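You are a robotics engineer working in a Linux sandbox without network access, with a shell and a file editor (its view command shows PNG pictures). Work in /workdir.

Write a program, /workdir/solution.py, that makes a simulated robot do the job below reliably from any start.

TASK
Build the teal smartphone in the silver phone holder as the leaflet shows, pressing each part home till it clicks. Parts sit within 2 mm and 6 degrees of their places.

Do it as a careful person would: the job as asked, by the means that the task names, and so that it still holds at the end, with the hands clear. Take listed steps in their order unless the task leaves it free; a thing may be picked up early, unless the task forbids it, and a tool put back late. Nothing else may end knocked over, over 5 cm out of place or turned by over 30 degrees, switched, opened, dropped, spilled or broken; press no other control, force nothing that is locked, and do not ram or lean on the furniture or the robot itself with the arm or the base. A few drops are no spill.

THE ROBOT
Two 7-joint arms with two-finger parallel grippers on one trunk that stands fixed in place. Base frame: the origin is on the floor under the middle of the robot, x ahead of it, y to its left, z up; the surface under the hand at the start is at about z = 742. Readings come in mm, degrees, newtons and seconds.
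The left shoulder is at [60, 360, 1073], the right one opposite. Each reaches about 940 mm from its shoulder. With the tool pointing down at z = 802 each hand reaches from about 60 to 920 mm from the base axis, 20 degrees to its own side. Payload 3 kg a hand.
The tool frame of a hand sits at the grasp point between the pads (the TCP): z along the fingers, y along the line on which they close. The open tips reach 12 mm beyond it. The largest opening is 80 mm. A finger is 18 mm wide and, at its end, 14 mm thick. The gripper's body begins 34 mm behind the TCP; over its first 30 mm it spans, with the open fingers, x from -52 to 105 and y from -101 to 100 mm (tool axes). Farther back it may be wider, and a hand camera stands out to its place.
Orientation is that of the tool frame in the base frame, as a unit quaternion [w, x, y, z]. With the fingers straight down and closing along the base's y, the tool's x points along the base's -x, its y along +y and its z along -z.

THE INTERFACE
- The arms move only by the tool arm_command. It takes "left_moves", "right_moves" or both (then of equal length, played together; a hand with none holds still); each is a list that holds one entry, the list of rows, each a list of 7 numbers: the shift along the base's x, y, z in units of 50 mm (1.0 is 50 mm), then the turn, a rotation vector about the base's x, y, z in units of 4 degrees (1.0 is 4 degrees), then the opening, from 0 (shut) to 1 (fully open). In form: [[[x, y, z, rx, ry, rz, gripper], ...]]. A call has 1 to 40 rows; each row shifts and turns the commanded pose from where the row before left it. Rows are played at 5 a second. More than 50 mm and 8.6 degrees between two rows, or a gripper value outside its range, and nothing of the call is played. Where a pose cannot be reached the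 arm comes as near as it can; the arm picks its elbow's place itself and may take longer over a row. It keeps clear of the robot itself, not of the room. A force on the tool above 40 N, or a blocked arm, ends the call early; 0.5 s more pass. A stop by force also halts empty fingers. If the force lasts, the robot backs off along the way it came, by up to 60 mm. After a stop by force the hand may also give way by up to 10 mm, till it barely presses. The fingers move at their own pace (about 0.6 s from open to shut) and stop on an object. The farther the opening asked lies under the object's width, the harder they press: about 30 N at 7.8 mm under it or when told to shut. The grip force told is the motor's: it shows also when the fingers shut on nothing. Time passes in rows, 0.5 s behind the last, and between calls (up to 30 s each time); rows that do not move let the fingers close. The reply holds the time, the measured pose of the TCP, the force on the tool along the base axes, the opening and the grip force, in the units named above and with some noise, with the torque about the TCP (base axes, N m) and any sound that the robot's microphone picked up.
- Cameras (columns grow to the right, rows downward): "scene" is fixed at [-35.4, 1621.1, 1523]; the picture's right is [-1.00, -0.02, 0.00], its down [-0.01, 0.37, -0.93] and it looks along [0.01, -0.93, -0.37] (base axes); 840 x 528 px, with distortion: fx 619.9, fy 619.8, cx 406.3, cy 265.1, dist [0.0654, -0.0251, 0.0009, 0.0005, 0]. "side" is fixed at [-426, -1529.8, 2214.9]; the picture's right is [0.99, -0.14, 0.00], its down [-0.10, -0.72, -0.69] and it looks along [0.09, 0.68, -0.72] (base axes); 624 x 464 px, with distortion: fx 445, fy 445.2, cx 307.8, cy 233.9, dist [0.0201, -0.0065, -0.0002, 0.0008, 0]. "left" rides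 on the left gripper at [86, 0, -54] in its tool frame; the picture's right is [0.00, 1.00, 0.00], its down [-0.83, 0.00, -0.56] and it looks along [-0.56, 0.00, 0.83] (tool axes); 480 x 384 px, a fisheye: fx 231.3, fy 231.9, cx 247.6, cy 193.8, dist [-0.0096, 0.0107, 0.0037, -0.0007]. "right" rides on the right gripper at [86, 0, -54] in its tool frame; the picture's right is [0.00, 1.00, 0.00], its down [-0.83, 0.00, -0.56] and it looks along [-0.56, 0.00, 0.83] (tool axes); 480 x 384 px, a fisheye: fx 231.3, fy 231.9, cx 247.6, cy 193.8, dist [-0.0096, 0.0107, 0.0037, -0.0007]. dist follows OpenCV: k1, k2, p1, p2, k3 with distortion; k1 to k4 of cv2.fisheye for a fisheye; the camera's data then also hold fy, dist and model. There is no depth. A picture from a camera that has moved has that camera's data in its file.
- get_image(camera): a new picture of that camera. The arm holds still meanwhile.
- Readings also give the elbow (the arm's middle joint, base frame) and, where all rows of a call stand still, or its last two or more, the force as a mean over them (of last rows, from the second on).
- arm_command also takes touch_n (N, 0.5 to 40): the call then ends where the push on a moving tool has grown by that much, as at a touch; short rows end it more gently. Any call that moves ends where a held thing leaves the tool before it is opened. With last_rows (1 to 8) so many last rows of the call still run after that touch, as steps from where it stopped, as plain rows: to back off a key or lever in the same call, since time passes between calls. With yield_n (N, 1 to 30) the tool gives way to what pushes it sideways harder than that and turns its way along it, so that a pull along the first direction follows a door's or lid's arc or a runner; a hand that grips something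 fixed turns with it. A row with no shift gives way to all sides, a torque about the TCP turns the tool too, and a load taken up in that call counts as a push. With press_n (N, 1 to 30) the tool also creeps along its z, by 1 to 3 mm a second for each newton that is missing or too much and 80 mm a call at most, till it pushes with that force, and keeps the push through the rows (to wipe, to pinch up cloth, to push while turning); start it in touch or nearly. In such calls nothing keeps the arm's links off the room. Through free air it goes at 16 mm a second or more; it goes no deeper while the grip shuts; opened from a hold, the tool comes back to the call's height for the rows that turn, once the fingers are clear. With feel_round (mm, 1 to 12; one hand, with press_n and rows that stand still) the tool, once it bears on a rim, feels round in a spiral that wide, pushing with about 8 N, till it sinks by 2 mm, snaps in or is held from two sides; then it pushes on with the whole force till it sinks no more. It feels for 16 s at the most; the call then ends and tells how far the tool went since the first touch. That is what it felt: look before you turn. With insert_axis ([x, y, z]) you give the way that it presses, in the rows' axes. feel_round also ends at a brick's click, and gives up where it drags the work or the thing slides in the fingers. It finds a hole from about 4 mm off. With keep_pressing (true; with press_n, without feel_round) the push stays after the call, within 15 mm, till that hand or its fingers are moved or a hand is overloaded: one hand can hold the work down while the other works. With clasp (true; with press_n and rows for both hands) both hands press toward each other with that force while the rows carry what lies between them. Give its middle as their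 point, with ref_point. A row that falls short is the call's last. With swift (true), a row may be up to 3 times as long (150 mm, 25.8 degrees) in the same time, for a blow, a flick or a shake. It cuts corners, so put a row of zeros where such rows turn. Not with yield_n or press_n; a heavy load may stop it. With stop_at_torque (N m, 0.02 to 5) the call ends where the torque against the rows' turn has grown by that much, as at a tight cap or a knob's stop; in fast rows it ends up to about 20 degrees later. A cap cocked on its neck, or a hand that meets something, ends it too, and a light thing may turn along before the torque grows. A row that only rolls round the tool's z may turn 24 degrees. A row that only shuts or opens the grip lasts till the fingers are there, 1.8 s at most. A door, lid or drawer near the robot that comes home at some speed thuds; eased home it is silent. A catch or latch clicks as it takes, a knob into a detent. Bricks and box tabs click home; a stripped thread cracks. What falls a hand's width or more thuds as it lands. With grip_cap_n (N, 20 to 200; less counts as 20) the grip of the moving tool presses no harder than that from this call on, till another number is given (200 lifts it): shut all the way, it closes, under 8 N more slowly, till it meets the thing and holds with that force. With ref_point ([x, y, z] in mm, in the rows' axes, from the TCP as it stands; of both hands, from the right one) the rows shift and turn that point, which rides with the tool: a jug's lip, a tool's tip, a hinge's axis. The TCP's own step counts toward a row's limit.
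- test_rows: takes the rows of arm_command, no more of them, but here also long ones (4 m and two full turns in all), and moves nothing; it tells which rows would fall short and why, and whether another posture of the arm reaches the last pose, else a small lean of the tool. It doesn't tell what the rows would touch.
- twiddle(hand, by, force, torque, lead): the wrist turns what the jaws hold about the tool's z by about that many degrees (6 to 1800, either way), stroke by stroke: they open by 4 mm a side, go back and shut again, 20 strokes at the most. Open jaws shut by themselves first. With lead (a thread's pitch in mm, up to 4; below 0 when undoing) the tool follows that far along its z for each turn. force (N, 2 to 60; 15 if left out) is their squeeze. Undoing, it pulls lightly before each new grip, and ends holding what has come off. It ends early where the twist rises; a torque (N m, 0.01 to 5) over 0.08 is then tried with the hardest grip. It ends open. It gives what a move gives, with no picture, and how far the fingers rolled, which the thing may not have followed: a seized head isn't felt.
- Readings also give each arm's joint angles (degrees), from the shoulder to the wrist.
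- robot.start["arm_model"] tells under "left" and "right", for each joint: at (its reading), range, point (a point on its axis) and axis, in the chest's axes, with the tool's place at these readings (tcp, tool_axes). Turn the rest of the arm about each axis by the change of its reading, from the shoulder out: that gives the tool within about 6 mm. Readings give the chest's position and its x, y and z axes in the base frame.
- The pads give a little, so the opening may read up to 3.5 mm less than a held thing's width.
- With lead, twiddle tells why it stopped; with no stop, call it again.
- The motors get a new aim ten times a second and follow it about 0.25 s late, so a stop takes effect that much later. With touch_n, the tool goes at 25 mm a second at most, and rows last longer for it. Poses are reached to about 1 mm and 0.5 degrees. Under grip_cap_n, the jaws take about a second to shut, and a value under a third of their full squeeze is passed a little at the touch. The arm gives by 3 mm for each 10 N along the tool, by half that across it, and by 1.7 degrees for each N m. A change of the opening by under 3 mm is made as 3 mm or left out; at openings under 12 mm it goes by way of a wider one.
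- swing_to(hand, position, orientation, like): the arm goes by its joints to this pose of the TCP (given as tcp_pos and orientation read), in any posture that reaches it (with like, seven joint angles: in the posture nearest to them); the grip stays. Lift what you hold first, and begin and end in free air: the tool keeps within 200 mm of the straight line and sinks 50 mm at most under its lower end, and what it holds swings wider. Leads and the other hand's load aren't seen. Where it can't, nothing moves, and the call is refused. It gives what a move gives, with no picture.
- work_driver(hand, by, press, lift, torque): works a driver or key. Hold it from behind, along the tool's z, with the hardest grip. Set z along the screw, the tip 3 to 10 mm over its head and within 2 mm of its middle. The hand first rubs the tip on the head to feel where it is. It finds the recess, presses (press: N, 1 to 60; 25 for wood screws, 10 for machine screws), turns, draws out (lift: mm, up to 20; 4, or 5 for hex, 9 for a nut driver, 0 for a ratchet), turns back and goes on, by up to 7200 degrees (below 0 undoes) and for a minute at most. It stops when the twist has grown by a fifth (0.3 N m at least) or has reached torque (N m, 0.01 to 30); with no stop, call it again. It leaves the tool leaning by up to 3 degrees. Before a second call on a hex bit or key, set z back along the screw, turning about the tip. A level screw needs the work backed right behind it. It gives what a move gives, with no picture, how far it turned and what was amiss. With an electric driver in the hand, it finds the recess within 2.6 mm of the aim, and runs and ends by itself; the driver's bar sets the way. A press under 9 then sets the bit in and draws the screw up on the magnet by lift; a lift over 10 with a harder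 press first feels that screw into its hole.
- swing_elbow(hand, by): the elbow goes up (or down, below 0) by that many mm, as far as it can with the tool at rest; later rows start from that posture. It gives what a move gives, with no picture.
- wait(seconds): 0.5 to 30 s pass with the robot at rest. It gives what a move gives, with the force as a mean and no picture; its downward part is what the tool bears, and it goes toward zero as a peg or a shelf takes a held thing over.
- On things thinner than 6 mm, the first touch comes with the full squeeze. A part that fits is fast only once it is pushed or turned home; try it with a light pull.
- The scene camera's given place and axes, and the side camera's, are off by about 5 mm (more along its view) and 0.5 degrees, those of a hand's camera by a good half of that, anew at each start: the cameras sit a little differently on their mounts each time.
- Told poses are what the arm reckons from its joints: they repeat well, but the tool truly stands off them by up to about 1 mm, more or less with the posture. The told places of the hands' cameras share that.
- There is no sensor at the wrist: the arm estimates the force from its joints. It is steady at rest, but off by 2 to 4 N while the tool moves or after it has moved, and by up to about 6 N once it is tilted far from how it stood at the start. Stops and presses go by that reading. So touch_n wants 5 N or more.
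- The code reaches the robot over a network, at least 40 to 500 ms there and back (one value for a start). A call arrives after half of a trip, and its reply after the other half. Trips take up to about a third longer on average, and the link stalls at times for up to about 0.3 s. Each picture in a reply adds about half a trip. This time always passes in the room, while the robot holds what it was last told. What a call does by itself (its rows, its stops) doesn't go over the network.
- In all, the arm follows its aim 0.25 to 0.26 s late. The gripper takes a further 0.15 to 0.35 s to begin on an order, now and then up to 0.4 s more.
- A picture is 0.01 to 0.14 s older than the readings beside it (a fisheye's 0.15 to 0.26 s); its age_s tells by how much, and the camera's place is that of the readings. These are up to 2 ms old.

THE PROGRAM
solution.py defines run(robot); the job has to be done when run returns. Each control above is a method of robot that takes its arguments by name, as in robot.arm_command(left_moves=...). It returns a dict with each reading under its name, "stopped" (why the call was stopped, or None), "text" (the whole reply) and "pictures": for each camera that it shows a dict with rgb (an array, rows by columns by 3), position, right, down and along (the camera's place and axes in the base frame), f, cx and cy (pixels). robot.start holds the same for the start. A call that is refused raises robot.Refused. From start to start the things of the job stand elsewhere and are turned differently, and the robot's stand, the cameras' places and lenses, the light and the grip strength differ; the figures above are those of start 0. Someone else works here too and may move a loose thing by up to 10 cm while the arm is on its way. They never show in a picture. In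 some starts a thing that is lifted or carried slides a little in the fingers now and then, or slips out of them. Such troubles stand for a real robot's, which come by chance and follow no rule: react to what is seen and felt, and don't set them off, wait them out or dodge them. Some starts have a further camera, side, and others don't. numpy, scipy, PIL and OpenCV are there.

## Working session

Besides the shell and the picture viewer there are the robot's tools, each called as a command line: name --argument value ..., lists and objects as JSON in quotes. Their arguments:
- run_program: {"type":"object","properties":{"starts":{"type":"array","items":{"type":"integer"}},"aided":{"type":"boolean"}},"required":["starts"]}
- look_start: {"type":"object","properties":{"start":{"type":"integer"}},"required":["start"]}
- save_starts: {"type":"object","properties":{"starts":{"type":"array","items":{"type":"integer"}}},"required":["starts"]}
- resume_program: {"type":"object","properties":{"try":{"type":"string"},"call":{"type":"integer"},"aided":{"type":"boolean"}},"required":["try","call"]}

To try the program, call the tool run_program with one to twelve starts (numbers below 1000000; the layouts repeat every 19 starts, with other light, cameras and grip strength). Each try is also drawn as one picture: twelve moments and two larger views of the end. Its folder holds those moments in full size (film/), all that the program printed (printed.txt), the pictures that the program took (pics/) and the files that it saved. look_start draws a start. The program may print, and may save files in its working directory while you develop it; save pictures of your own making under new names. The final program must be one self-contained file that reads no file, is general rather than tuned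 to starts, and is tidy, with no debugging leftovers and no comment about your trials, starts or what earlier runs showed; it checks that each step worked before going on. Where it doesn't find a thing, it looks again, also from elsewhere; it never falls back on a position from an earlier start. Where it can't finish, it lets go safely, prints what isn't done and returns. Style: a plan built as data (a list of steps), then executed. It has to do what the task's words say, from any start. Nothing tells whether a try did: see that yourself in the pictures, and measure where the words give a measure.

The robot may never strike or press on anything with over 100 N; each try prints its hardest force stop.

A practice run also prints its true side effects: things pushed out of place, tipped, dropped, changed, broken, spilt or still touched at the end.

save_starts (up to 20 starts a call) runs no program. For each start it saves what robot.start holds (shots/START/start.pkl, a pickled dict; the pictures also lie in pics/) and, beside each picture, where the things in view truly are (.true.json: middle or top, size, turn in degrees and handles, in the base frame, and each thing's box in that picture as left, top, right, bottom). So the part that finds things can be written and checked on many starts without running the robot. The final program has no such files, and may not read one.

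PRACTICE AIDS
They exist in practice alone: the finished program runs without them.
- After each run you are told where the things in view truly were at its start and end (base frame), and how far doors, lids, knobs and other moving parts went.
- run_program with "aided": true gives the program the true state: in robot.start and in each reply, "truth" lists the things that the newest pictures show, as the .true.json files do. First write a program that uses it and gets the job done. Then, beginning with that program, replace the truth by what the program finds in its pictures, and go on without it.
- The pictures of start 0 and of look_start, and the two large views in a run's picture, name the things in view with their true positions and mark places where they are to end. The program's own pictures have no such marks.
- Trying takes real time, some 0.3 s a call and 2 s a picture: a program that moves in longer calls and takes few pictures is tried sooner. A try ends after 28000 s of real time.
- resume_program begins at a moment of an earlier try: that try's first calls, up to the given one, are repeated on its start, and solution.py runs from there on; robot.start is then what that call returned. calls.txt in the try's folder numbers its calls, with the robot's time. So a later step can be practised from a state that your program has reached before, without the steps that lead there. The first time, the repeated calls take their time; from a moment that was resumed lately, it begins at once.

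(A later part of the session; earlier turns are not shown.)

```bash
cd /workdir; echo '## 16'; awk '/== charg/{f=1} f' runs/021_start16/events.txt | grep -vE '  (phone|press) |! (lay|set_f|sink|settle)' | cut -c1-210 | head -150
```

```text
## 16
37 == charging board t 290.3 real 389 n 141
39   measure right chargi > charging board True [0.26, 1.53, 0.0] [654.8, -251.0, 743.2, -167.6, 0.0] ([654.0, -252.0], 742.0, -169.0, 0)
39    sink 4.3/0 2.9/-0 1.7/-0 0.9/0 -0.1/0 xy [-0.1  0. ] F [-1.  0.]
39   pick charging board cost 0.1 hold [0.0, -4.4, 3.1, 180.0, 0.0] seatyaw 180 12.4 20.4 w 11.9
40   ! move the right hand was stopped: stopped in row 12 (right hand): the held thing left the tool; the commanded pose is now the measured one
44   seek charging board [512.1, -220.9, 753.9, -122.2, 27.7] [([511.0, -221.0], 741.0, -126.0, 29)]
46   measure right chargi > charging board True [-0.04, 1.1, -0.06] [511.8, -219.3, 755.3, -121.4, 29.0] ([511.0, -221.0], 741.0, -126.0, 29)
46    sink 3.6/-0 2.5/-1 1.1/-0 0.0/-0 xy [-0.3  0.2] F [ 1. -0.]
46   pick charging board cost 0.1 hold [0.0, -4.4, 3.1, 180.0, 0.0] seatyaw False 12.4 20.4 w 11.9
46    sink 10.9/1 9.7/1 8.7/1 7.4/1 6.5/2 4.9/2 3.9/2 3.4/4 3.4/9 xy [0.1 0. ] F [-0. -2.]
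46   put down [390.1, -279.3, 786.5, 58.8, 0.5]
48   measure right chargi > charging board True [-1.2, 1.56, 0.0] [394.6, -280.9, 741.3, -120.9, 0.0] ([393.0, -282.0], 742.0, -122.0, 0)
48    sink 3.2/1 2.2/2 0.9/1 -0.1/1 xy [-0.1 -0.4] F [-2. -1.]
48   pick charging board cost 0.0 hold [0.0, -4.4, 3.1, 180.0, 0.0] seatyaw 180 12.4 20.4 w 11.9
50    sink 4.4/-1 2.9/-0 2.0/-0 -0.3/1 xy [-0.2 -1.1] F [-1. -2.]
52   measure right chargi > charging board True [-0.86, 1.21, 0.34] ('SEAT', [0.5, -0.7, 1.2, 0.9, 0.2], 'off 0.91') ([476.0, -180.0], 760.0, -89.0, 0)
52    sink 5.1/1 4.3/1 4.1/3 3.9/6 3.7/12 2.5/14snap xy [-0.4  0.2] F [ 0. -0.]
52 == main board t 459.1 real 494 n 247
54   gather [('headph', 567.0, -111.0, 1.02)]
54   measure right main b > main board True [0.34, 1.14, 0.02] [640.2, -31.0, 754.4, -79.1, 0.0] ([638.0, -32.0], 753.0, -80.0, 0)
54    sink 4.2/-0 2.8/0 1.7/1 1.0/0 -0.5/1 xy [ 0.5 -0.4] F [-0. -1.]
54   pick main board cost 0.2 hold [0.5, -10.0, 3.2, 90.0, 0.0] seatyaw 90 10.0 18.0 w 8.6
56    sink 0.5/-1 0.5/-0 0.5/-1 0.5/1 0.4/0 0.3/2 0.3/2 0.3/2 -0.1/3 xy [0.5 0. ] F [13. -1.]
58   measure right main b > main board True [-3.51, 1.26, 0.27] ('SEAT', [0.1, -0.1, 1.4, 0.7, 0.2], 'off 0.25') ([566.0, -180.0], 760.0, -89.0, 0)
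58    sink 4.9/-0 4.2/1 4.2/2 4.0/5 3.8/9 3.5/13 2.6/17snap xy [ 0.5 -0. ] F [-0. -1.]
58 == earpiece t 535.7 real 550 n 301
60   measure right earpie > earpiece True [1.84, -0.12, 0.0] [674.8, -396.7, 742.0, 36.1, 0.0] ([673.0, -397.0], 742.0, -145.0, 0)
60    sink 11.4/0 10.2/0 8.9/-0 8.3/0 6.8/-1 5.5/-1 4.7/-0 4.7/4 4.7/6 xy [-0.  -0.3] F [-4. -0.]
60   pick earpiece cost 2.1 hold [-4.5, 0.0, 2.1, 0.0, 0.0] seatyaw 180 7.4 15.4 w 6.1
62    sink 3.7/0 2.7/1 1.5/1 0.2/1 xy [ 0.1 -0.7] F [0. 1.]
64   measure right earpie > earpiece True [1.68, -0.14, 0.27] ('SEAT', [0.0, 0.2, 1.3, -179.3, 0.3], 'off 0.23') ([593.0, -180.0], 760.0, -89.0, 0)
64    sink 5.6/-0 3.9/-0 3.9/1 3.7/3 3.5/5 3.4/10 2.6/13snap xy [ 0.3 -0. ] F [-1. -1.]
64 == radio shield t 610.5 real 592 n 354
66   measure right radio  > radio shield True [1.7, 1.4, 0.0] [442.1, -496.6, 742.0, 0.5, 0.0] ([441.0, -497.0], 742.0, -1.0, 0)
66    sink 9.4/-1 8.1/-0 6.7/0 5.4/1 4.4/1 3.9/3 3.9/7 xy [-0.1  0.2] F [-2.  0.]
66   pick radio shield cost 0.1 hold [-1.0, 0.0, 1.3, 0.0, 0.0] seatyaw 180 14.0 22.0 w 13.0
67   ! move the right hand was stopped: stopped in row 9 (right hand): the held thing left the tool; the commanded pose is now the measured one
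71   gather [('radio ', 476.0, -417.0, 1.02)]
71   seek radio shield False [([474.0, -415.0], 742.0, 25.0, 0)]
73   measure right radio  > radio shield True [1.72, 1.3, 0.0] [475.1, -414.2, 742.0, 26.1, 0.0] ([474.0, -415.0], 742.0, 25.0, 0)
73    sink 9.7/0 8.5/0 7.5/1 6.5/1 5.2/1 4.0/1 4.0/4 3.9/10 xy [-0.6 -0.2] F [-5. -0.]
73   pick radio shield cost 0.1 hold [-1.0, 0.0, 1.3, 0.0, 0.0] seatyaw 180 14.0 22.0 w 13.0
75    sink 4.5/-0 2.8/0 1.9/-0 1.0/-0 0.1/2 xy [ 0.2 -0.3] F [ 0. -4.]
77   measure right radio  > radio shield True [1.6, 1.28, 0.28] ('SEAT', [0.5, -0.1, 1.5, -179.3, 0.2], 'off 0.55') ([556.0, -196.0], 762.0, 91.0, 0)
77    sink 5.1/-1 4.1/0 4.1/2 4.0/5 3.8/10 2.7/9snap xy [0.1 0. ] F [-0.  0.]
77 == processor shield t 740.5 real 669 n 439
79   measure right proces > processor shield True [1.65, 0.85, 0.0] [411.9, -207.0, 742.0, 41.5, 0.0] ([411.0, -208.0], 742.0, -140.0, 0)
79    sink 9.6/-0 8.3/-0 7.2/-0 6.0/-1 4.7/-1 4.1/-0 4.0/3 4.0/8 xy [0.2 0. ] F [ 2. -2.]
79   pick processor shield cost 0.0 hold [0.0, 0.0, 1.3, 0.0, 0.0] seatyaw 180 14.0 22.0 w 13.0
81   ! move the right hand was stopped: stopped in row 2 (right hand): the held thing left the tool; the commanded pose is now the measured one
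85   seek processor shield [556.1, -165.2, 760.7, 92.2, 0.3] [([556.0, -164.0], 762.0, -89.0, 0)]
87   measure right proces > processor shield True [0.72, 1.17, 0.93] ('SEAT', [0.9, -0.2, 0.4, -88.6, 0.2], 'off 7.88') ([556.0, -164.0], 762.0, -89.0, 0)
87    sink 3.5/0 2.5/0 1.5/-0 0.2/0 -0.8/1 xy [-0.6  0.2] F [ 0. -1.]
87   pick processor shield cost 2.9 hold [0.0, 0.0, 1.7, -90.0, 0.0] seatyaw False 16.0 24.0 w 13.0
87    sink 10.9/1 9.7/1 8.5/1 7.1/2 6.1/2 4.7/0 3.9/0 3.0/2 3.2/5 xy [0.2 0.6] F [-0. -3.]
87   put down [511.4, -79.1, 786.9, 122.2, 0.5]
89   measure right proces > processor shield True [0.96, 1.69, 0.0] [512.8, -78.2, 742.0, -56.6, 0.0] ([511.0, -79.0], 742.0, -58.0, 0)
89    sink 9.4/1 8.1/1 7.1/2 6.1/2 5.2/1 4.4/4 4.5/6 xy [0.1 0.2] F [-2. -3.]
89   pick processor shield cost 0.0 hold [0.0, 0.0, 1.3, 180.0, 0.0] seatyaw 180 14.0 22.0 w 13.0
91    sink 4.0/-0 2.5/-0 1.4/-0 0.2/-1 xy [ 0.  -0.8] F [-1. -1.]
93   measure right proces > processor shield True [1.52, 0.9, 0.53] ('SEAT', [0.7, -0.2, 1.2, 1.1, 0.2], 'off 0.75') ([556.0, -164.0], 762.0, -89.0, 0)
93    sink 6.1/0 4.8/1 4.1/4 4.0/6 3.8/11 3.7/14 2.5/16snap xy [0.6 0.1] F [1. 0.]
93 == wide camera t 914.2 real 781 n 553
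95   measure right wide c > wide camera True [-0.13, 1.69, 0.0] [532.9, -482.0, 742.0, 15.5, 0.0] ([532.0, -483.0], 742.0, -75.0, 0)
95    sink 11.4/1 9.9/2 9.2/2 7.6/2 6.7/2 5.5/3 4.6/3 4.1/5 xy [-0.2 -0.2] F [-1.  1.]
95   pick wide camera cost 0.1 hold [0.0, 0.0, 1.3, 0.0, 0.0] seatyaw 90 11.0 19.0 w 9.7
97    sink 3.6/1 2.3/1 1.5/1 -0.2/-0 xy [-0.  -0.5] F [1. 0.]
99   measure right wide c > wide camera True [0.0, 1.69, 0.11] ('SEAT', [-0.1, -0.1, 1.3, 89.9, 0.1], 'off 0.11') ([576.0, -180.0], 762.0, -89.0, 0)
99    sink 5.4/0 4.4/0 3.7/2 3.8/4 3.5/9 3.5/12 2.5/12snap xy [0.4 0.1] F [0. 1.]
99 == main camera t 990.7 real 834 n 606
101   measure right main c > main camera True [0.21, 1.66, 0.0] [669.9, -505.2, 742.0, 7.7, 0.0] ([669.0, -505.0], 742.0, 7.0, 0)
101    sink 12.1/1 11.5/1 9.7/1 8.7/2 7.5/1 6.3/1 4.9/1 4.8/4 4.6/6 xy [ 0.1 -0.1] F [-2. -1.]
101   pick main camera cost 1.7 hold [3.2, 0.0, 3.7, 0.0, 0.0] seatyaw 180 13.0 21.0 w 11.9
103    sink 3.6/1 2.7/2 1.1/1 0.4/1 0.0/1 xy [ 0.3 -0.3] F [-0.  1.]
105   measure right main c > main camera True [-4.32, 1.66, 0.16] ('SEAT', [-0.2, 0.4, 1.2, 176.6, 0.1], 'off 0.49') ([577.0, -164.0], 762.0, 91.0, 0)
105    sink 5.2/0 4.1/0 3.7/2 3.6/5 3.4/10 3.2/14 2.4/17snap xy [0.1 0. ] F [-0. -1.]
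105 == zoom camera t 1074.3 real 886 n 664
107   measure right zoom c > zoom camera True [1.72, 0.67, 0.0] [638.3, -365.0, 742.0, 51.9, 0.0] ([637.0, -366.0], 742.0, -129.0, 0)
107    sink 11.0/0 10.0/0 8.7/-0 7.7/-1 6.3/-1 5.0/-1 4.6/1 4.5/4 4.4/8 xy [ 0.2 -0.5] F [-0. -3.]
107   pick zoom camera cost 1.6 hold [-3.2, 0.0, 3.7, 0.0, 0.0] seatyaw 180 14.0 22.0 w 13.0
109    sink 3.8/1 2.8/2 1.8/2 0.5/0 0.6/1 -0.3/1 xy [-0.4  0.5] F [1. 1.]
111   measure right zoom c > zoom camera True [1.61, 0.8, 0.21] ('SEAT', [-0.2, 0.6, 1.3, -179.3, 0.1], 'off 0.59') ([578.0, -196.0], 762.0, -89.0, 0)
111    sink 5.8/0 4.6/0 3.7/2 3.6/5 3.4/10 3.3/13 2.3/15snap xy [-0.  0.] F [-2. -1.]
111 == loudspeaker t 1159.9 real 935 n 727
113   measure right loudsp > loudspeaker True [1.63, 0.53, 0.0] [490.4, -348.5, 742.0, 110.7, 0.0] ([489.0, -349.0], 742.0, 110.0, 0)
113    sink 11.7/-0 10.5/-0 9.2/0 7.5/0 6.8/0 5.7/0 4.6/1 3.9/3 3.9/7 xy [-0.4 -0.2] F [-5. -3.]
113   pick loudspeaker cost 0.0 hold [0.0, 0.0, 1.3, 0.0, 0.0] seatyaw 180 15.0 23.0 w 13.7
115    sink 4.1/0 3.1/-0 1.8/-0 0.6/-0 0.7/-1 -0.5/-0 xy [0.2 0.2] F [ 0. -1.]
117   measure right loudsp > loudspeaker True [1.64, 0.54, 0.37] ('SEAT', [-0.2, -0.2, 1.5, -179.2, 0.3], 'off 0.29') ([476.0, -165.0], 762.0, 92.0, 0)
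117    sink 5.3/-0 3.9/-1 3.8/1 3.6/5 3.4/10 2.4/14snap xy [-0.3 -0.1] F [-4. -1.]
117 == vibration unit t 1245.9 real 1009 n 786
119   gather [('vibrat', 570.0, -256.0, 1.58)]
119   measure right vibrat > radio shield False [0.12, 0.24, 0.47] [569.5, -253.2, 743.1, -173.3, 0.0] ([556.0, -196.0], 761.0, 93.0, 0)
123   seek vibration unit [598.2, -142.1, 757.9, 89.4, 0.4] [([569.0, -257.0], 742.0, 96.0, 0)]
125   measure right vibrat > vibration unit False [1.18, 0.49, 1.64] [597.8, -139.9, 757.2, 91.6, 0.4] ([569.0, -257.0], 742.0, 96.0, 0)
129   gather [('earpie', 836.0, -605.0, 0.55)]
129   seek vibration unit [571.9, -256.1, 742.6, 97.6, 0.0] [([569.0, -257.0], 742.0, 96.0, 0)]
131   measure right vibrat > vibration unit True [1.29, 0.14, 0.0] [570.4, -255.7, 742.0, 97.2, 0.0] ([569.0, -257.0], 742.0, 96.0, 0)
131    sink 10.7/2 9.7/1 8.8/2 7.6/2 6.1/2 4.7/1 4.3/3 4.3/7 xy [-0.5 -0.5] F [1. 1.]
131   ! grasp the fingers did not close on it squarely
133   measure right vibrat > vibration unit True [1.77, 1.76, 0.0] [570.7, -254.9, 742.0, 54.7, 0.0] ([569.0, -256.0], 742.0, 52.0, 0)
133    sink 10.1/-1 9.0/-0 8.1/-0 6.6/-1 5.3/-1 4.4/-0 4.3/1 4.3/3 4.2/9 xy [-0.  -0.2] F [-4. -1.]
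133   pick vibration unit cost 2.3 hold [-5.2, 3.0, 0.4, -30.0, 0.0] seatyaw False 16.1 24.1 w 13.7
133    sink 11.1/-1 9.6/-0 8.9/-1 7.6/-0 6.4/0 4.7/0 3.9/1 3.3/2 3.3/8 xy [-0.   0.3] F [-0. -2.]
133   put down [393.5, -281.2, 787.1, 58.4, 0.2]
135   measure right vibrat > vibration unit True [1.73, 0.16, 0.0] [395.5, -275.4, 742.0, 86.8, 0.0] ([395.0, -276.0], 742.0, 86.0, 0)
135    sink 9.9/1 9.0/1 7.7/1 6.7/2 5.1/2 4.4/2 3.8/2 3.8/8 xy [-0.1  0. ] F [-3. -3.]
135   pick vibration unit cost 1.0 hold [-4.5, 0.0, 1.3, 0.0, 0.0] seatyaw 180 14.0 22.0 w 13.0
137    sink 3.6/0 2.1/1 1.1/0 0.2/0 0.1/1 xy [ 0.4 -0.2] F [-3. -1.]
139   measure right vibrat > vibration unit True [1.66, 0.43, 0.33] ('SEAT', [0.0, -0.1, 1.4, -179.6, 0.2], 'off 0.09') ([476.0, -189.0], 762.0, 90.0, 0)
139    sink 5.4/-0 4.2/0 4.1/3 4.0/5 3.8/11 2.6/13snap xy [ 0.3 -0.3] F [ 0. -2.]
139 == headphone port t 1482.0 real 1220 n 919
141   measure right headph > headphone port True [1.62, 0.15, 0.0] [564.7, -109.7, 742.0, 114.3, 0.0] ([563.0, -111.0], 742.0, 114.0, 0)
141    sink 8.9/-0 8.0/-0 6.5/-0 5.4/1 4.6/0 4.4/5 4.5/9 xy [0.3 0.1] F [0. 1.]
141   ! grasp the fingers did not close on it squarely
143   measure right headph > headphone port True [1.65, 0.16, 0.0] [566.8, -110.2, 742.0, 112.9, 0.0] ([565.0, -111.0], 742.0, 113.0, 0)
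143    sink 9.2/1 8.5/1 7.1/1 5.9/1 4.8/1 4.6/3 4.5/5 xy [-0.1  0.2] F [-1.  1.]
143   ! grasp the fingers did not close on it squarely
145   measure right headph > headphone port True [1.71, -0.12, 0.0] [567.3, -110.5, 742.0, 113.8, 0.0] ([566.0, -112.0], 742.0, 113.0, 0)
145    sink 9.6/-0 8.7/-1 7.3/-0 6.2/-0 4.8/-0 4.6/2 4.5/5 4.5/10 xy [-0.  -0.1] F [-2. -2.]
145   ! grasp the fingers did not close on it squarely
147   measure right headph > headphone port False [-1.28, -0.5, -0.45] [562.9, -113.9, 742.3, -154.3, 0.0] ([561.0, -123.0], 742.0, 121.0, 0)
151   seek headphone port [613.9, -181.9, 747.0, 136.4, 0.5] [([561.0, -123.0], 742.0, 121.0, 0)]
153   measure right headph > headphone port False [0.55, 0.5, 0.5] [613.9, -181.9, 747.0, 136.4, 0.5] ([561.0, -123.0], 742.0, 121.0, 0)
157   seek headphone port [563.2, -123.4, 742.0, 123.0, 0.0] [([561.0, -123.0], 742.0, 121.0, 0)]
159   measure right headph > headphone port True [1.4, 0.12, 0.18] [562.9, -122.6, 742.0, 121.4, 0.0] ([561.0, -123.0], 742.0, 121.0, 0)
159    sink 10.8/1 9.7/1 8.5/1 6.9/1 5.9/1 4.8/1 4.6/3 4.5/6 xy [0.1 0.1] F [-2. -0.]
159   pick headphone port cost 5.5 hold [2.6, -1.5, 0.4, -30.0, 0.0] seatyaw False 14.8 22.8 w 12.6
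159    sink 10.9/-0 9.4/-0 8.2/-1 7.0/-0 6.3/-0 4.7/0 4.3/2 4.3/5 xy [-0.7  0.7] F [-4.  2.]
159   put down [551.0, -59.3, 786.7, 121.8, 0.1]
161   measure right headph > headphone port True [1.75, 0.04, 0.0] [552.7, -60.7, 742.0, 152.5, 0.0] ([551.0, -62.0], 742.0, 152.0, 0)
161    sink 10.1/0 9.2/-0 8.1/0 6.7/-0 5.5/-0 4.9/1 4.9/6 xy [-0.   0.1] F [-2. -0.]
161   pick headphone port cost 0.6 hold [-4.5, 0.0, 1.3, 0.0, 0.0] seatyaw 180 13.0 21.0 w 11.9
163   slide 1
163    sink 3.7/-1 2.2/-0 1.7/-1 0.6/0 0.5/2 0.4/4 0.2/7 xy [ 0.4 -0.4] F [ 1. -5.]
165   measure right headph > headphone port True [1.62, 0.47, 0.75] ('SEAT', [-0.1, 0.2, 1.7, 179.1, 0.2], 'off 0.23') ([475.0, -199.0], 762.0, 90.0, 0)
165    sink 5.3/0 4.4/0 4.0/3 3.9/6 3.7/11 2.6/12snap xy [ 0.2 -0.1] F [-2.  0.]
165 == battery t 1778.8 real 1477 n 1090
167   measure right batter > battery True [0.75, 0.96, -0.02] [624.7, 57.9, 754.6, -79.1, 0.0] ([623.0, 57.0], 753.0, -80.0, 0)
167    sink 4.6/1 3.5/1 2.3/2 1.0/1 0.1/0 xy [-0.3 -0.8] F [-0.  0.]
167   pick battery cost 0.8 hold [0.0, 0.0, 2.6, 90.0, 0.0] seatyaw 90 52.0 60.0 w 51.1
169    sink 3.6/0 2.3/0 1.9/0 0.6/2 0.7/1 0.6/3 0.5/4 0.2/10 xy [0.6 0.1] F [ 5. -0.]
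171   measure right batter > battery True [-3.75, 1.22, 0.35] ('SEAT', [-0.2, -0.2, 1.1, 0.2, 0.1], 'off 0.31') ([516.0, -179.0], 760.0, -90.0, 0)
171    sink 5.8/0 4.1/-0 4.0/3 3.8/6 3.7/10 3.5/15 2.6/18snap xy [0.5 0.1] F [ 1. -1.]
171 == back cover t 1851.8 real 1537 n 1139
173   measure right back c > back cover True [0.35, 1.29, 0.0] [473.8, 161.3, 743.4, 19.0, 0.0] ([472.0, 159.0], 742.0, 18.0, 0)
173    sink 7.5/0 6.1/0 5.1/-0 3.6/-1 2.6/0 1.5/1 0.5/1 0.4/1 -1.1/1 xy [-0.3 -0.2] F [ 2. -1.]
173   pick back cover cost 0.2 hold [0.0, -4.0, 3.0, 90.0, 0.0] seatyaw 90 60.0 68.0 w 59.4
175   slide 1
175    sink 2.7/-0 1.5/1 0.6/1 0.3/1 0.4/2 0.4/1 0.3/3 0.2/3 0.0/6 xy [ 0.7 -0.7] F [  6. -10.]
```

```bash
cd /workdir/dev; wc -l src/*; cat src/a_head.py src/b_geom.py
```

```text
   19 src/a_head.py
  162 src/b_geom.py
  169 src/c_parts.py
  235 src/d_fit.py
  211 src/e_search.py
  140 src/f_hand.py
  266 src/g_bench.py
  316 src/h_builder.py
 1518 total
"""Builds the teal smartphone in its holder, part by part, as the leaflet shows.

Every thing is described as a few coloured prisms. Its pose comes from drawing that
description into the hand cameras' pictures and fitting it to them. Each part is picked,
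laid on its socket, checked there, and pressed with the fingertips till it is heard to snap.

Units are mm, degrees and newtons; poses are 4 x 4 matrices. A hand's pose has its origin
between the fingertips, z up the hand, y along the closing line and x away from its camera.
"""
import copy
import itertools
from collections import Counter, namedtuple
from dataclasses import dataclass, field

import cv2
import numpy as np
from numpy.linalg import inv as inverse
from scipy.optimize import least_squares, linprog
from scipy.spatial.transform import Rotation


# ---------------------------------------------------------------- poses

def pose(x=0.0, y=0.0, z=0.0, yaw=0.0):
    c, s = np.cos(np.radians(yaw)), np.sin(np.radians(yaw))
    return np.array([[c, -s, 0, x], [s, c, 0, y], [0, 0, 1, z], [0, 0, 0, 1]], float)


def rigid(rotation, position=(0, 0, 0)):
    result = np.eye(4)
    result[:3, :3], result[:3, 3] = rotation, position
    return result


def turn(vector):
    return Rotation.from_rotvec(vector, degrees=True).as_matrix()


def nudged(frame, twist):
    """Shifts a frame and turns it about its own origin, both in its parent's axes."""
    return rigid(turn(twist[3:]) @ frame[:3, :3], frame[:3, 3] + twist[:3])


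def twist_between(start, end):
    rotation = Rotation.from_matrix(end[:3, :3] @ start[:3, :3].T)
    return np.r_[end[:3, 3] - start[:3, 3], rotation.as_rotvec(degrees=True)]


def apply(frame, points):
    return np.asarray(points, float) @ frame[:3, :3].T + frame[:3, 3]


def yaw_of(frame):
    return np.degrees(np.arctan2(frame[1, 0] - frame[0, 1], frame[0, 0] + frame[1, 1]))


def tilt_of(frame):
    return np.degrees(np.arccos(np.clip(frame[2, 2], -1, 1)))


def levelled(frame):
    return pose(*frame[:3, 3], yaw_of(frame))


def raised(frame, height):
    return pose(z=height) @ frame


def at_height(frame, z):
    return raised(frame, z - frame[2, 3])


def apart(one, other):
    """Distance of two frames, seen from above."""
    return float(np.hypot(*(one[:2, 3] - other[:2, 3])))


def wrapped(angle):
    return (angle + 180) % 360 - 180


def grid(xs, ys, zs):
    return np.stack(np.meshgrid(xs, ys, zs, indexing="ij"), axis=-1).reshape(-1, 3).astype(float)


# ---------------------------------------------------------------- shapes

Prism = namedtuple("Prism", "colour outline bottom top hole")


def rect(width, length, x=0.0, y=0.0, radius=0.0):
    """A rectangle's outline, counter-clockwise, with rounded corners."""
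    points = []
    for quarter, (sx, sy) in enumerate([(1, 1), (-1, 1), (-1, -1), (1, -1)]):
        for angle in np.radians(90 * quarter + np.linspace(0, 90, min(4, int(radius + 1.5)))):
            points.append([x + sx * (width / 2 - radius) + radius * np.cos(angle),
                           y + sy * (length / 2 - radius) + radius * np.sin(angle)])
    return np.array(points)


def disc(diameter, x=0.0, y=0.0):
    angles = np.linspace(0, 2 * np.pi, 20 if diameter > 7 else 12, endpoint=False)
    return np.c_[x + diameter / 2 * np.cos(angles), y + diameter / 2 * np.sin(angles)]


def solid(colour, outline, bottom, top, hole=None):
    return Prism(colour, np.asarray(outline, float), bottom, top, hole)


def mark(colour, outline, z, hole=None):
    return solid(colour, outline, z, z, hole)


def subdivided(outline, longest=18.0):
    """Adds points along long edges, which the fisheye bends."""
    ends = np.roll(outline, -1, axis=0)
    return np.concatenate([np.linspace(a, b, int(np.linalg.norm(b - a) / longest) + 1, endpoint=False)
                           for a, b in zip(outline, ends)])


def bounds(outline):
    """Middle and half size of the box round an outline."""
    low, high = outline.min(axis=0), outline.max(axis=0)
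    return np.r_[low + high, high - low] / 2


class Shape:
    """Upright prisms, cut into layers that can be painted from the bottom up."""

    def __init__(self, prisms):
        levels = {p.top for p in prisms} | set(np.arange(2.0, 20.0, 2.0))
        self.lids, lid_points, walls, self.wall_faces = [], [], [], []
        for prism in prisms:
            rings = [subdivided(prism.outline)] + ([] if prism.hole is None else [subdivided(prism.hole[::-1])])
            spans = []
            for ring in rings:
                first = sum(map(len, lid_points))
                spans.append(slice(first, first + len(ring)))
                lid_points.append(np.c_[ring, np.full(len(ring), prism.top)])
            self.lids.append((prism.top, prism.colour, spans))
            cuts = sorted({prism.bottom} | {z for z in levels if prism.bottom < z <= prism.top})
            for ring, (low, high) in itertools.product(rings, zip(cuts, cuts[1:])):
                for a, b in zip(ring, np.roll(ring, -1, axis=0)):
                    facing = round(np.arctan2(a[0] - b[0], b[1] - a[1]) / (np.pi / 2))
                    walls.append([[*a, low], [*b, low], [*b, high], [*a, high]])
                    self.wall_faces.append(((low + high) / 2, prism.colour, facing))
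        self.lid_points, self.walls = np.concatenate(lid_points), np.array(walls)
        self.points = np.concatenate([self.lid_points, self.walls[:, 0]])
        self.height = self.points[:, 2].max()
        self.radius = np.linalg.norm(self.points[:, :2], axis=1).max()
        half = bounds(self.points[:, :2])[2:] - 1
        self.underside = grid(*(np.linspace(-h, h, int(h / 1.5) + 2) for h in half), [0])
        self.blocks = np.array([[*bounds(p.outline), p.top, *([0, 0] if p.hole is None else bounds(p.hole)[2:])]
                                for p in prisms if p.top > p.bottom])

    def strokes(self, project, eye, size):
        """The faces turned to the eye that fall on a canvas: height, order, colour, facing and pixels."""
        along, sight = self.walls[:, 1] - self.walls[:, 0], eye - self.walls[:, :2].mean(axis=1)
        front = np.flatnonzero(along[:, 1] * sight[:, 0] > along[:, 0] * sight[:, 1])
        quads, lids = project(self.walls[front]), project(self.lid_points)
        shown = ((quads.max(axis=1) > 0) & (quads.min(axis=1) < size)).all(axis=1)
        quads, lids = np.round(quads * 16).astype(np.int32), np.round(lids * 16).astype(np.int32)
        distance = np.linalg.norm(sight[:, :2], axis=1)
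        for index, quad in zip(front[shown], quads[shown]):
            height, colour, facing = self.wall_faces[index]
            yield height, -distance[index], colour, facing, [quad]
        for order, (height, colour, spans) in enumerate(self.lids):
            yield height, order, colour, None, [lids[span] for span in spans]

    def sideways(self, points):
        """How far each point, in the shape's own axes, lies beside each of its blocks."""
        offset = np.abs(points[:, None, :2] - self.blocks[:, :2])
        in_hole = np.where(self.blocks[:, 5] > 0, (self.blocks[:, 5:] - offset).min(axis=2), -np.inf)
        return np.maximum((offset - self.blocks[:, 2:4]).max(axis=2), in_hole)

    def tops(self, points):
        return np.where(self.sideways(points) < 0, self.blocks[:, 4], 0).max(axis=1)

    def gaps(self, points):
        """How far the points stay from the shape. Room above it counts double."""
        return np.maximum(self.sideways(points), 2 * (points[:, None, 2] - self.blocks[:, 4])).min(axis=1)
```

```bash
cd /workdir/dev; cat src/f_hand.py
```

```text
# ---------------------------------------------------------------- the hands

TOOL = rigid(np.diag([-1.0, 1.0, -1.0]), (0, 0, 12.5))
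FULL_OPENING, FINGER_HALF, FINGER_THICKNESS = 80.0, 9.0, 14.0
ARM_REACH, ARM_NEAREST = 775.0, 230.0
WRIST_MIDDLE, WRIST_RANGE, WRIST_HEIGHT = -45.0, 150.0, 220.0
ROW_SHIFT, ROW_TURN, ROWS_A_CALL = 50.0, 4.0, 40
LONGEST_TURN = 8.0
CONTACT, SAFE_TOUCH = 4.0, 12.0
GIVE = 0.1
BODY = np.r_[grid((-20, 20), np.linspace(-101, 101, 9), (46, 110)), grid((-32, 32), (-40, 0, 40), (46,)),
             grid((-106, -72, 53), (-18, 18), (56, 95)), grid((-55, 55), (-55, 55), (140, 200, 260))]


def finger_points(opening):
    """Points on the underside and the flanks of both fingers, in the hand's axes, for one opening or many."""
    tip = grid(np.linspace(-FINGER_HALF, FINGER_HALF, 7), np.linspace(0, FINGER_THICKNESS, 5), (0,))
    flank = grid((-10, 0, 10), (FINGER_THICKNESS,), (15,)) + np.linspace(0, 1, 3)[:, None, None] * (0, 14, 18)
    one = np.r_[tip, flank.reshape(-1, 3)] + np.multiply.outer(opening, [[0, 0.5, 0]])
    return np.concatenate([one, one * (1, -1, 1)], axis=-2)


class Setback(Exception):
    """A step went wrong in a way that looking again and retrying may mend."""


class DeadEnd(Exception):
    """The job cannot go on."""


class Hand:
    """One arm with its gripper and camera."""

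    def __init__(self, robot, name, sounds):
        self.robot, self.name, self.sounds = robot, name, sounds
        self.side = 1 if name == "left" else -1
        self.shoulder = np.array([60.0, self.side * 360.0])
        self.datum, self.correction, self.tint = 0.0, np.eye(4), np.ones(3)
        self.load, self.grip = None, None
        self.read(robot.start)
        self.aim, self.opening = self.pose, min(self.width, FULL_OPENING)

    def read(self, reply):
        tool = rigid(Rotation.from_quat(np.roll(reply[f"{self.name}_orientation"], -1)).as_matrix(), reply[f"{self.name}_tcp_pos"])
        self.pose = raised(tool @ inverse(TOOL), -self.datum)
        self.force, self.width = np.array(reply[f"{self.name}_force"]), reply[f"{self.name}_grip_width"]
        self.listen(reply)

    def listen(self, reply):
        self.sounds.update((reply.get("heard") or "").replace(",", " ").split())

    def bearing(self, frame):
        x, y = frame[:2, 3] - self.shoulder
        return np.degrees(np.arctan2(y, x))

    def wrist(self, frame):
        """How far the wrist's last joint stands from the middle of its range at that pose."""
        return wrapped(self.side * (yaw_of(frame) - self.bearing(frame)) - WRIST_MIDDLE)

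    def heading(self, frame):
        """The pose's yaw, counted the way round that the wrist can go."""
        return self.bearing(frame) + self.side * (self.wrist(frame) + WRIST_MIDDLE)

    def stretch(self, frame):
        return np.linalg.norm(apply(frame, [0, 0, WRIST_HEIGHT])[:2] - self.shoulder)

    def strain(self, frame):
        """Near 0 for a pose that is easily reached, infinite for one that is not reached."""
        stretch, wrist = self.stretch(frame), abs(self.wrist(frame))
        if not ARM_NEAREST < stretch < ARM_REACH or wrist > WRIST_RANGE:
            return np.inf
        return (stretch / ARM_REACH) ** 12 + (wrist / WRIST_RANGE) ** 4

    def posed(self, x, y, z, wrist):
        """The upright pose at a point with the wrist that far from its middle."""
        return pose(x, y, z, self.bearing(pose(x, y)) + self.side * (WRIST_MIDDLE + wrist))

    def line(self, start, end, stride):
        """Poses a row apart on the straight way between two poses."""
        swing = self.heading(end) - self.heading(start)
        swung = nudged(start, np.r_[0, 0, 0, 0, 0, swing])
        rest = twist_between(swung, end)
        count = int(max(np.linalg.norm(rest[:3]) / stride, np.hypot(swing, np.linalg.norm(rest[3:])) / LONGEST_TURN)) + 1
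        return [nudged(nudged(swung, share * rest), np.r_[0, 0, 0, 0, 0, (share - 1) * swing])
                for share in np.arange(1, count + 1) / count]

    def move(self, *waypoints, opening=None, stride=40.0, still=0, resync=0.3, **options):
        """Goes through the waypoints. The arm gives a little, so the aim is kept apart from the measured
        pose; resync is the share of their difference that the next move makes up for."""
        self.opening = self.opening if opening is None else min(opening, FULL_OPENING)
        poses = [self.aim]
        for waypoint in waypoints:
            poses += self.line(poses[-1], waypoint, stride)
        poses += poses[-1:] * still
        units = np.repeat([ROW_SHIFT, ROW_TURN], 3)
        rows = [[*map(float, twist_between(a @ TOOL, b @ TOOL) / units), float(self.opening / FULL_OPENING)]
                for a, b in zip(poses, poses[1:])]
        for first in range(0, len(rows), ROWS_A_CALL):
            reply = self.robot.arm_command(**{f"{self.name}_moves": [rows[first:first + ROWS_A_CALL]]}, **options)
            self.read(reply)
            if reply["stopped"]:
                self.aim = self.pose
                raise Setback(f"the {self.name} hand was stopped: {reply['stopped']}")
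        miss = twist_between(poses[-1], self.pose)
        if resync and (np.linalg.norm(miss[:3]) > 6 or np.linalg.norm(miss[3:]) > 4):
            self.aim = self.pose
            raise Setback(f"the {self.name} hand fell short of its aim")
        self.aim = nudged(poses[-1], resync * miss)

    def settle(self, target, within=0.25):
        """Creeps up to a pose in free air, against the joints' friction."""
        for _ in range(5):
            self.move(target, stride=12, resync=0.8)
            miss = twist_between(target, self.pose)
            if np.hypot(*miss[:2]) < within and abs(miss[2]) < 0.4:
                break

    def sink(self, target, force=CONTACT + 1, done=lambda: False):
        """Goes down in small steps till it is at the target, pushes with that force or is done. A load
        bends the arm, so each step also steers the hand back in line. Tells how far above the target it ended."""
        rest, push = self.force, np.zeros(3)
        for _ in range(40):
            miss = twist_between(self.pose, target)
            if miss[2] > -0.2 or push[2] > force or done():
                break
            step = 0.7 * miss * (1, 1, 0, 1, 1, 0)
            step[:3] += np.r_[GIVE * push[:2], -2.0] if push[2] > CONTACT else (0, 0, np.clip(miss[2], -1.2, -0.4))
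            self.move(nudged(self.aim, step), resync=0)
            push = self.force - rest
        return self.pose[2, 3] - target[2, 3]

    def set_fingers(self, opening, still=3):
        self.move(opening=opening, still=still, resync=0)

    def look(self):
        reply = self.robot.get_image(camera=self.name)
        self.listen(reply)
        return View(reply["pictures"][self.name], self.pose, self.width, self.correction, self.tint)
```

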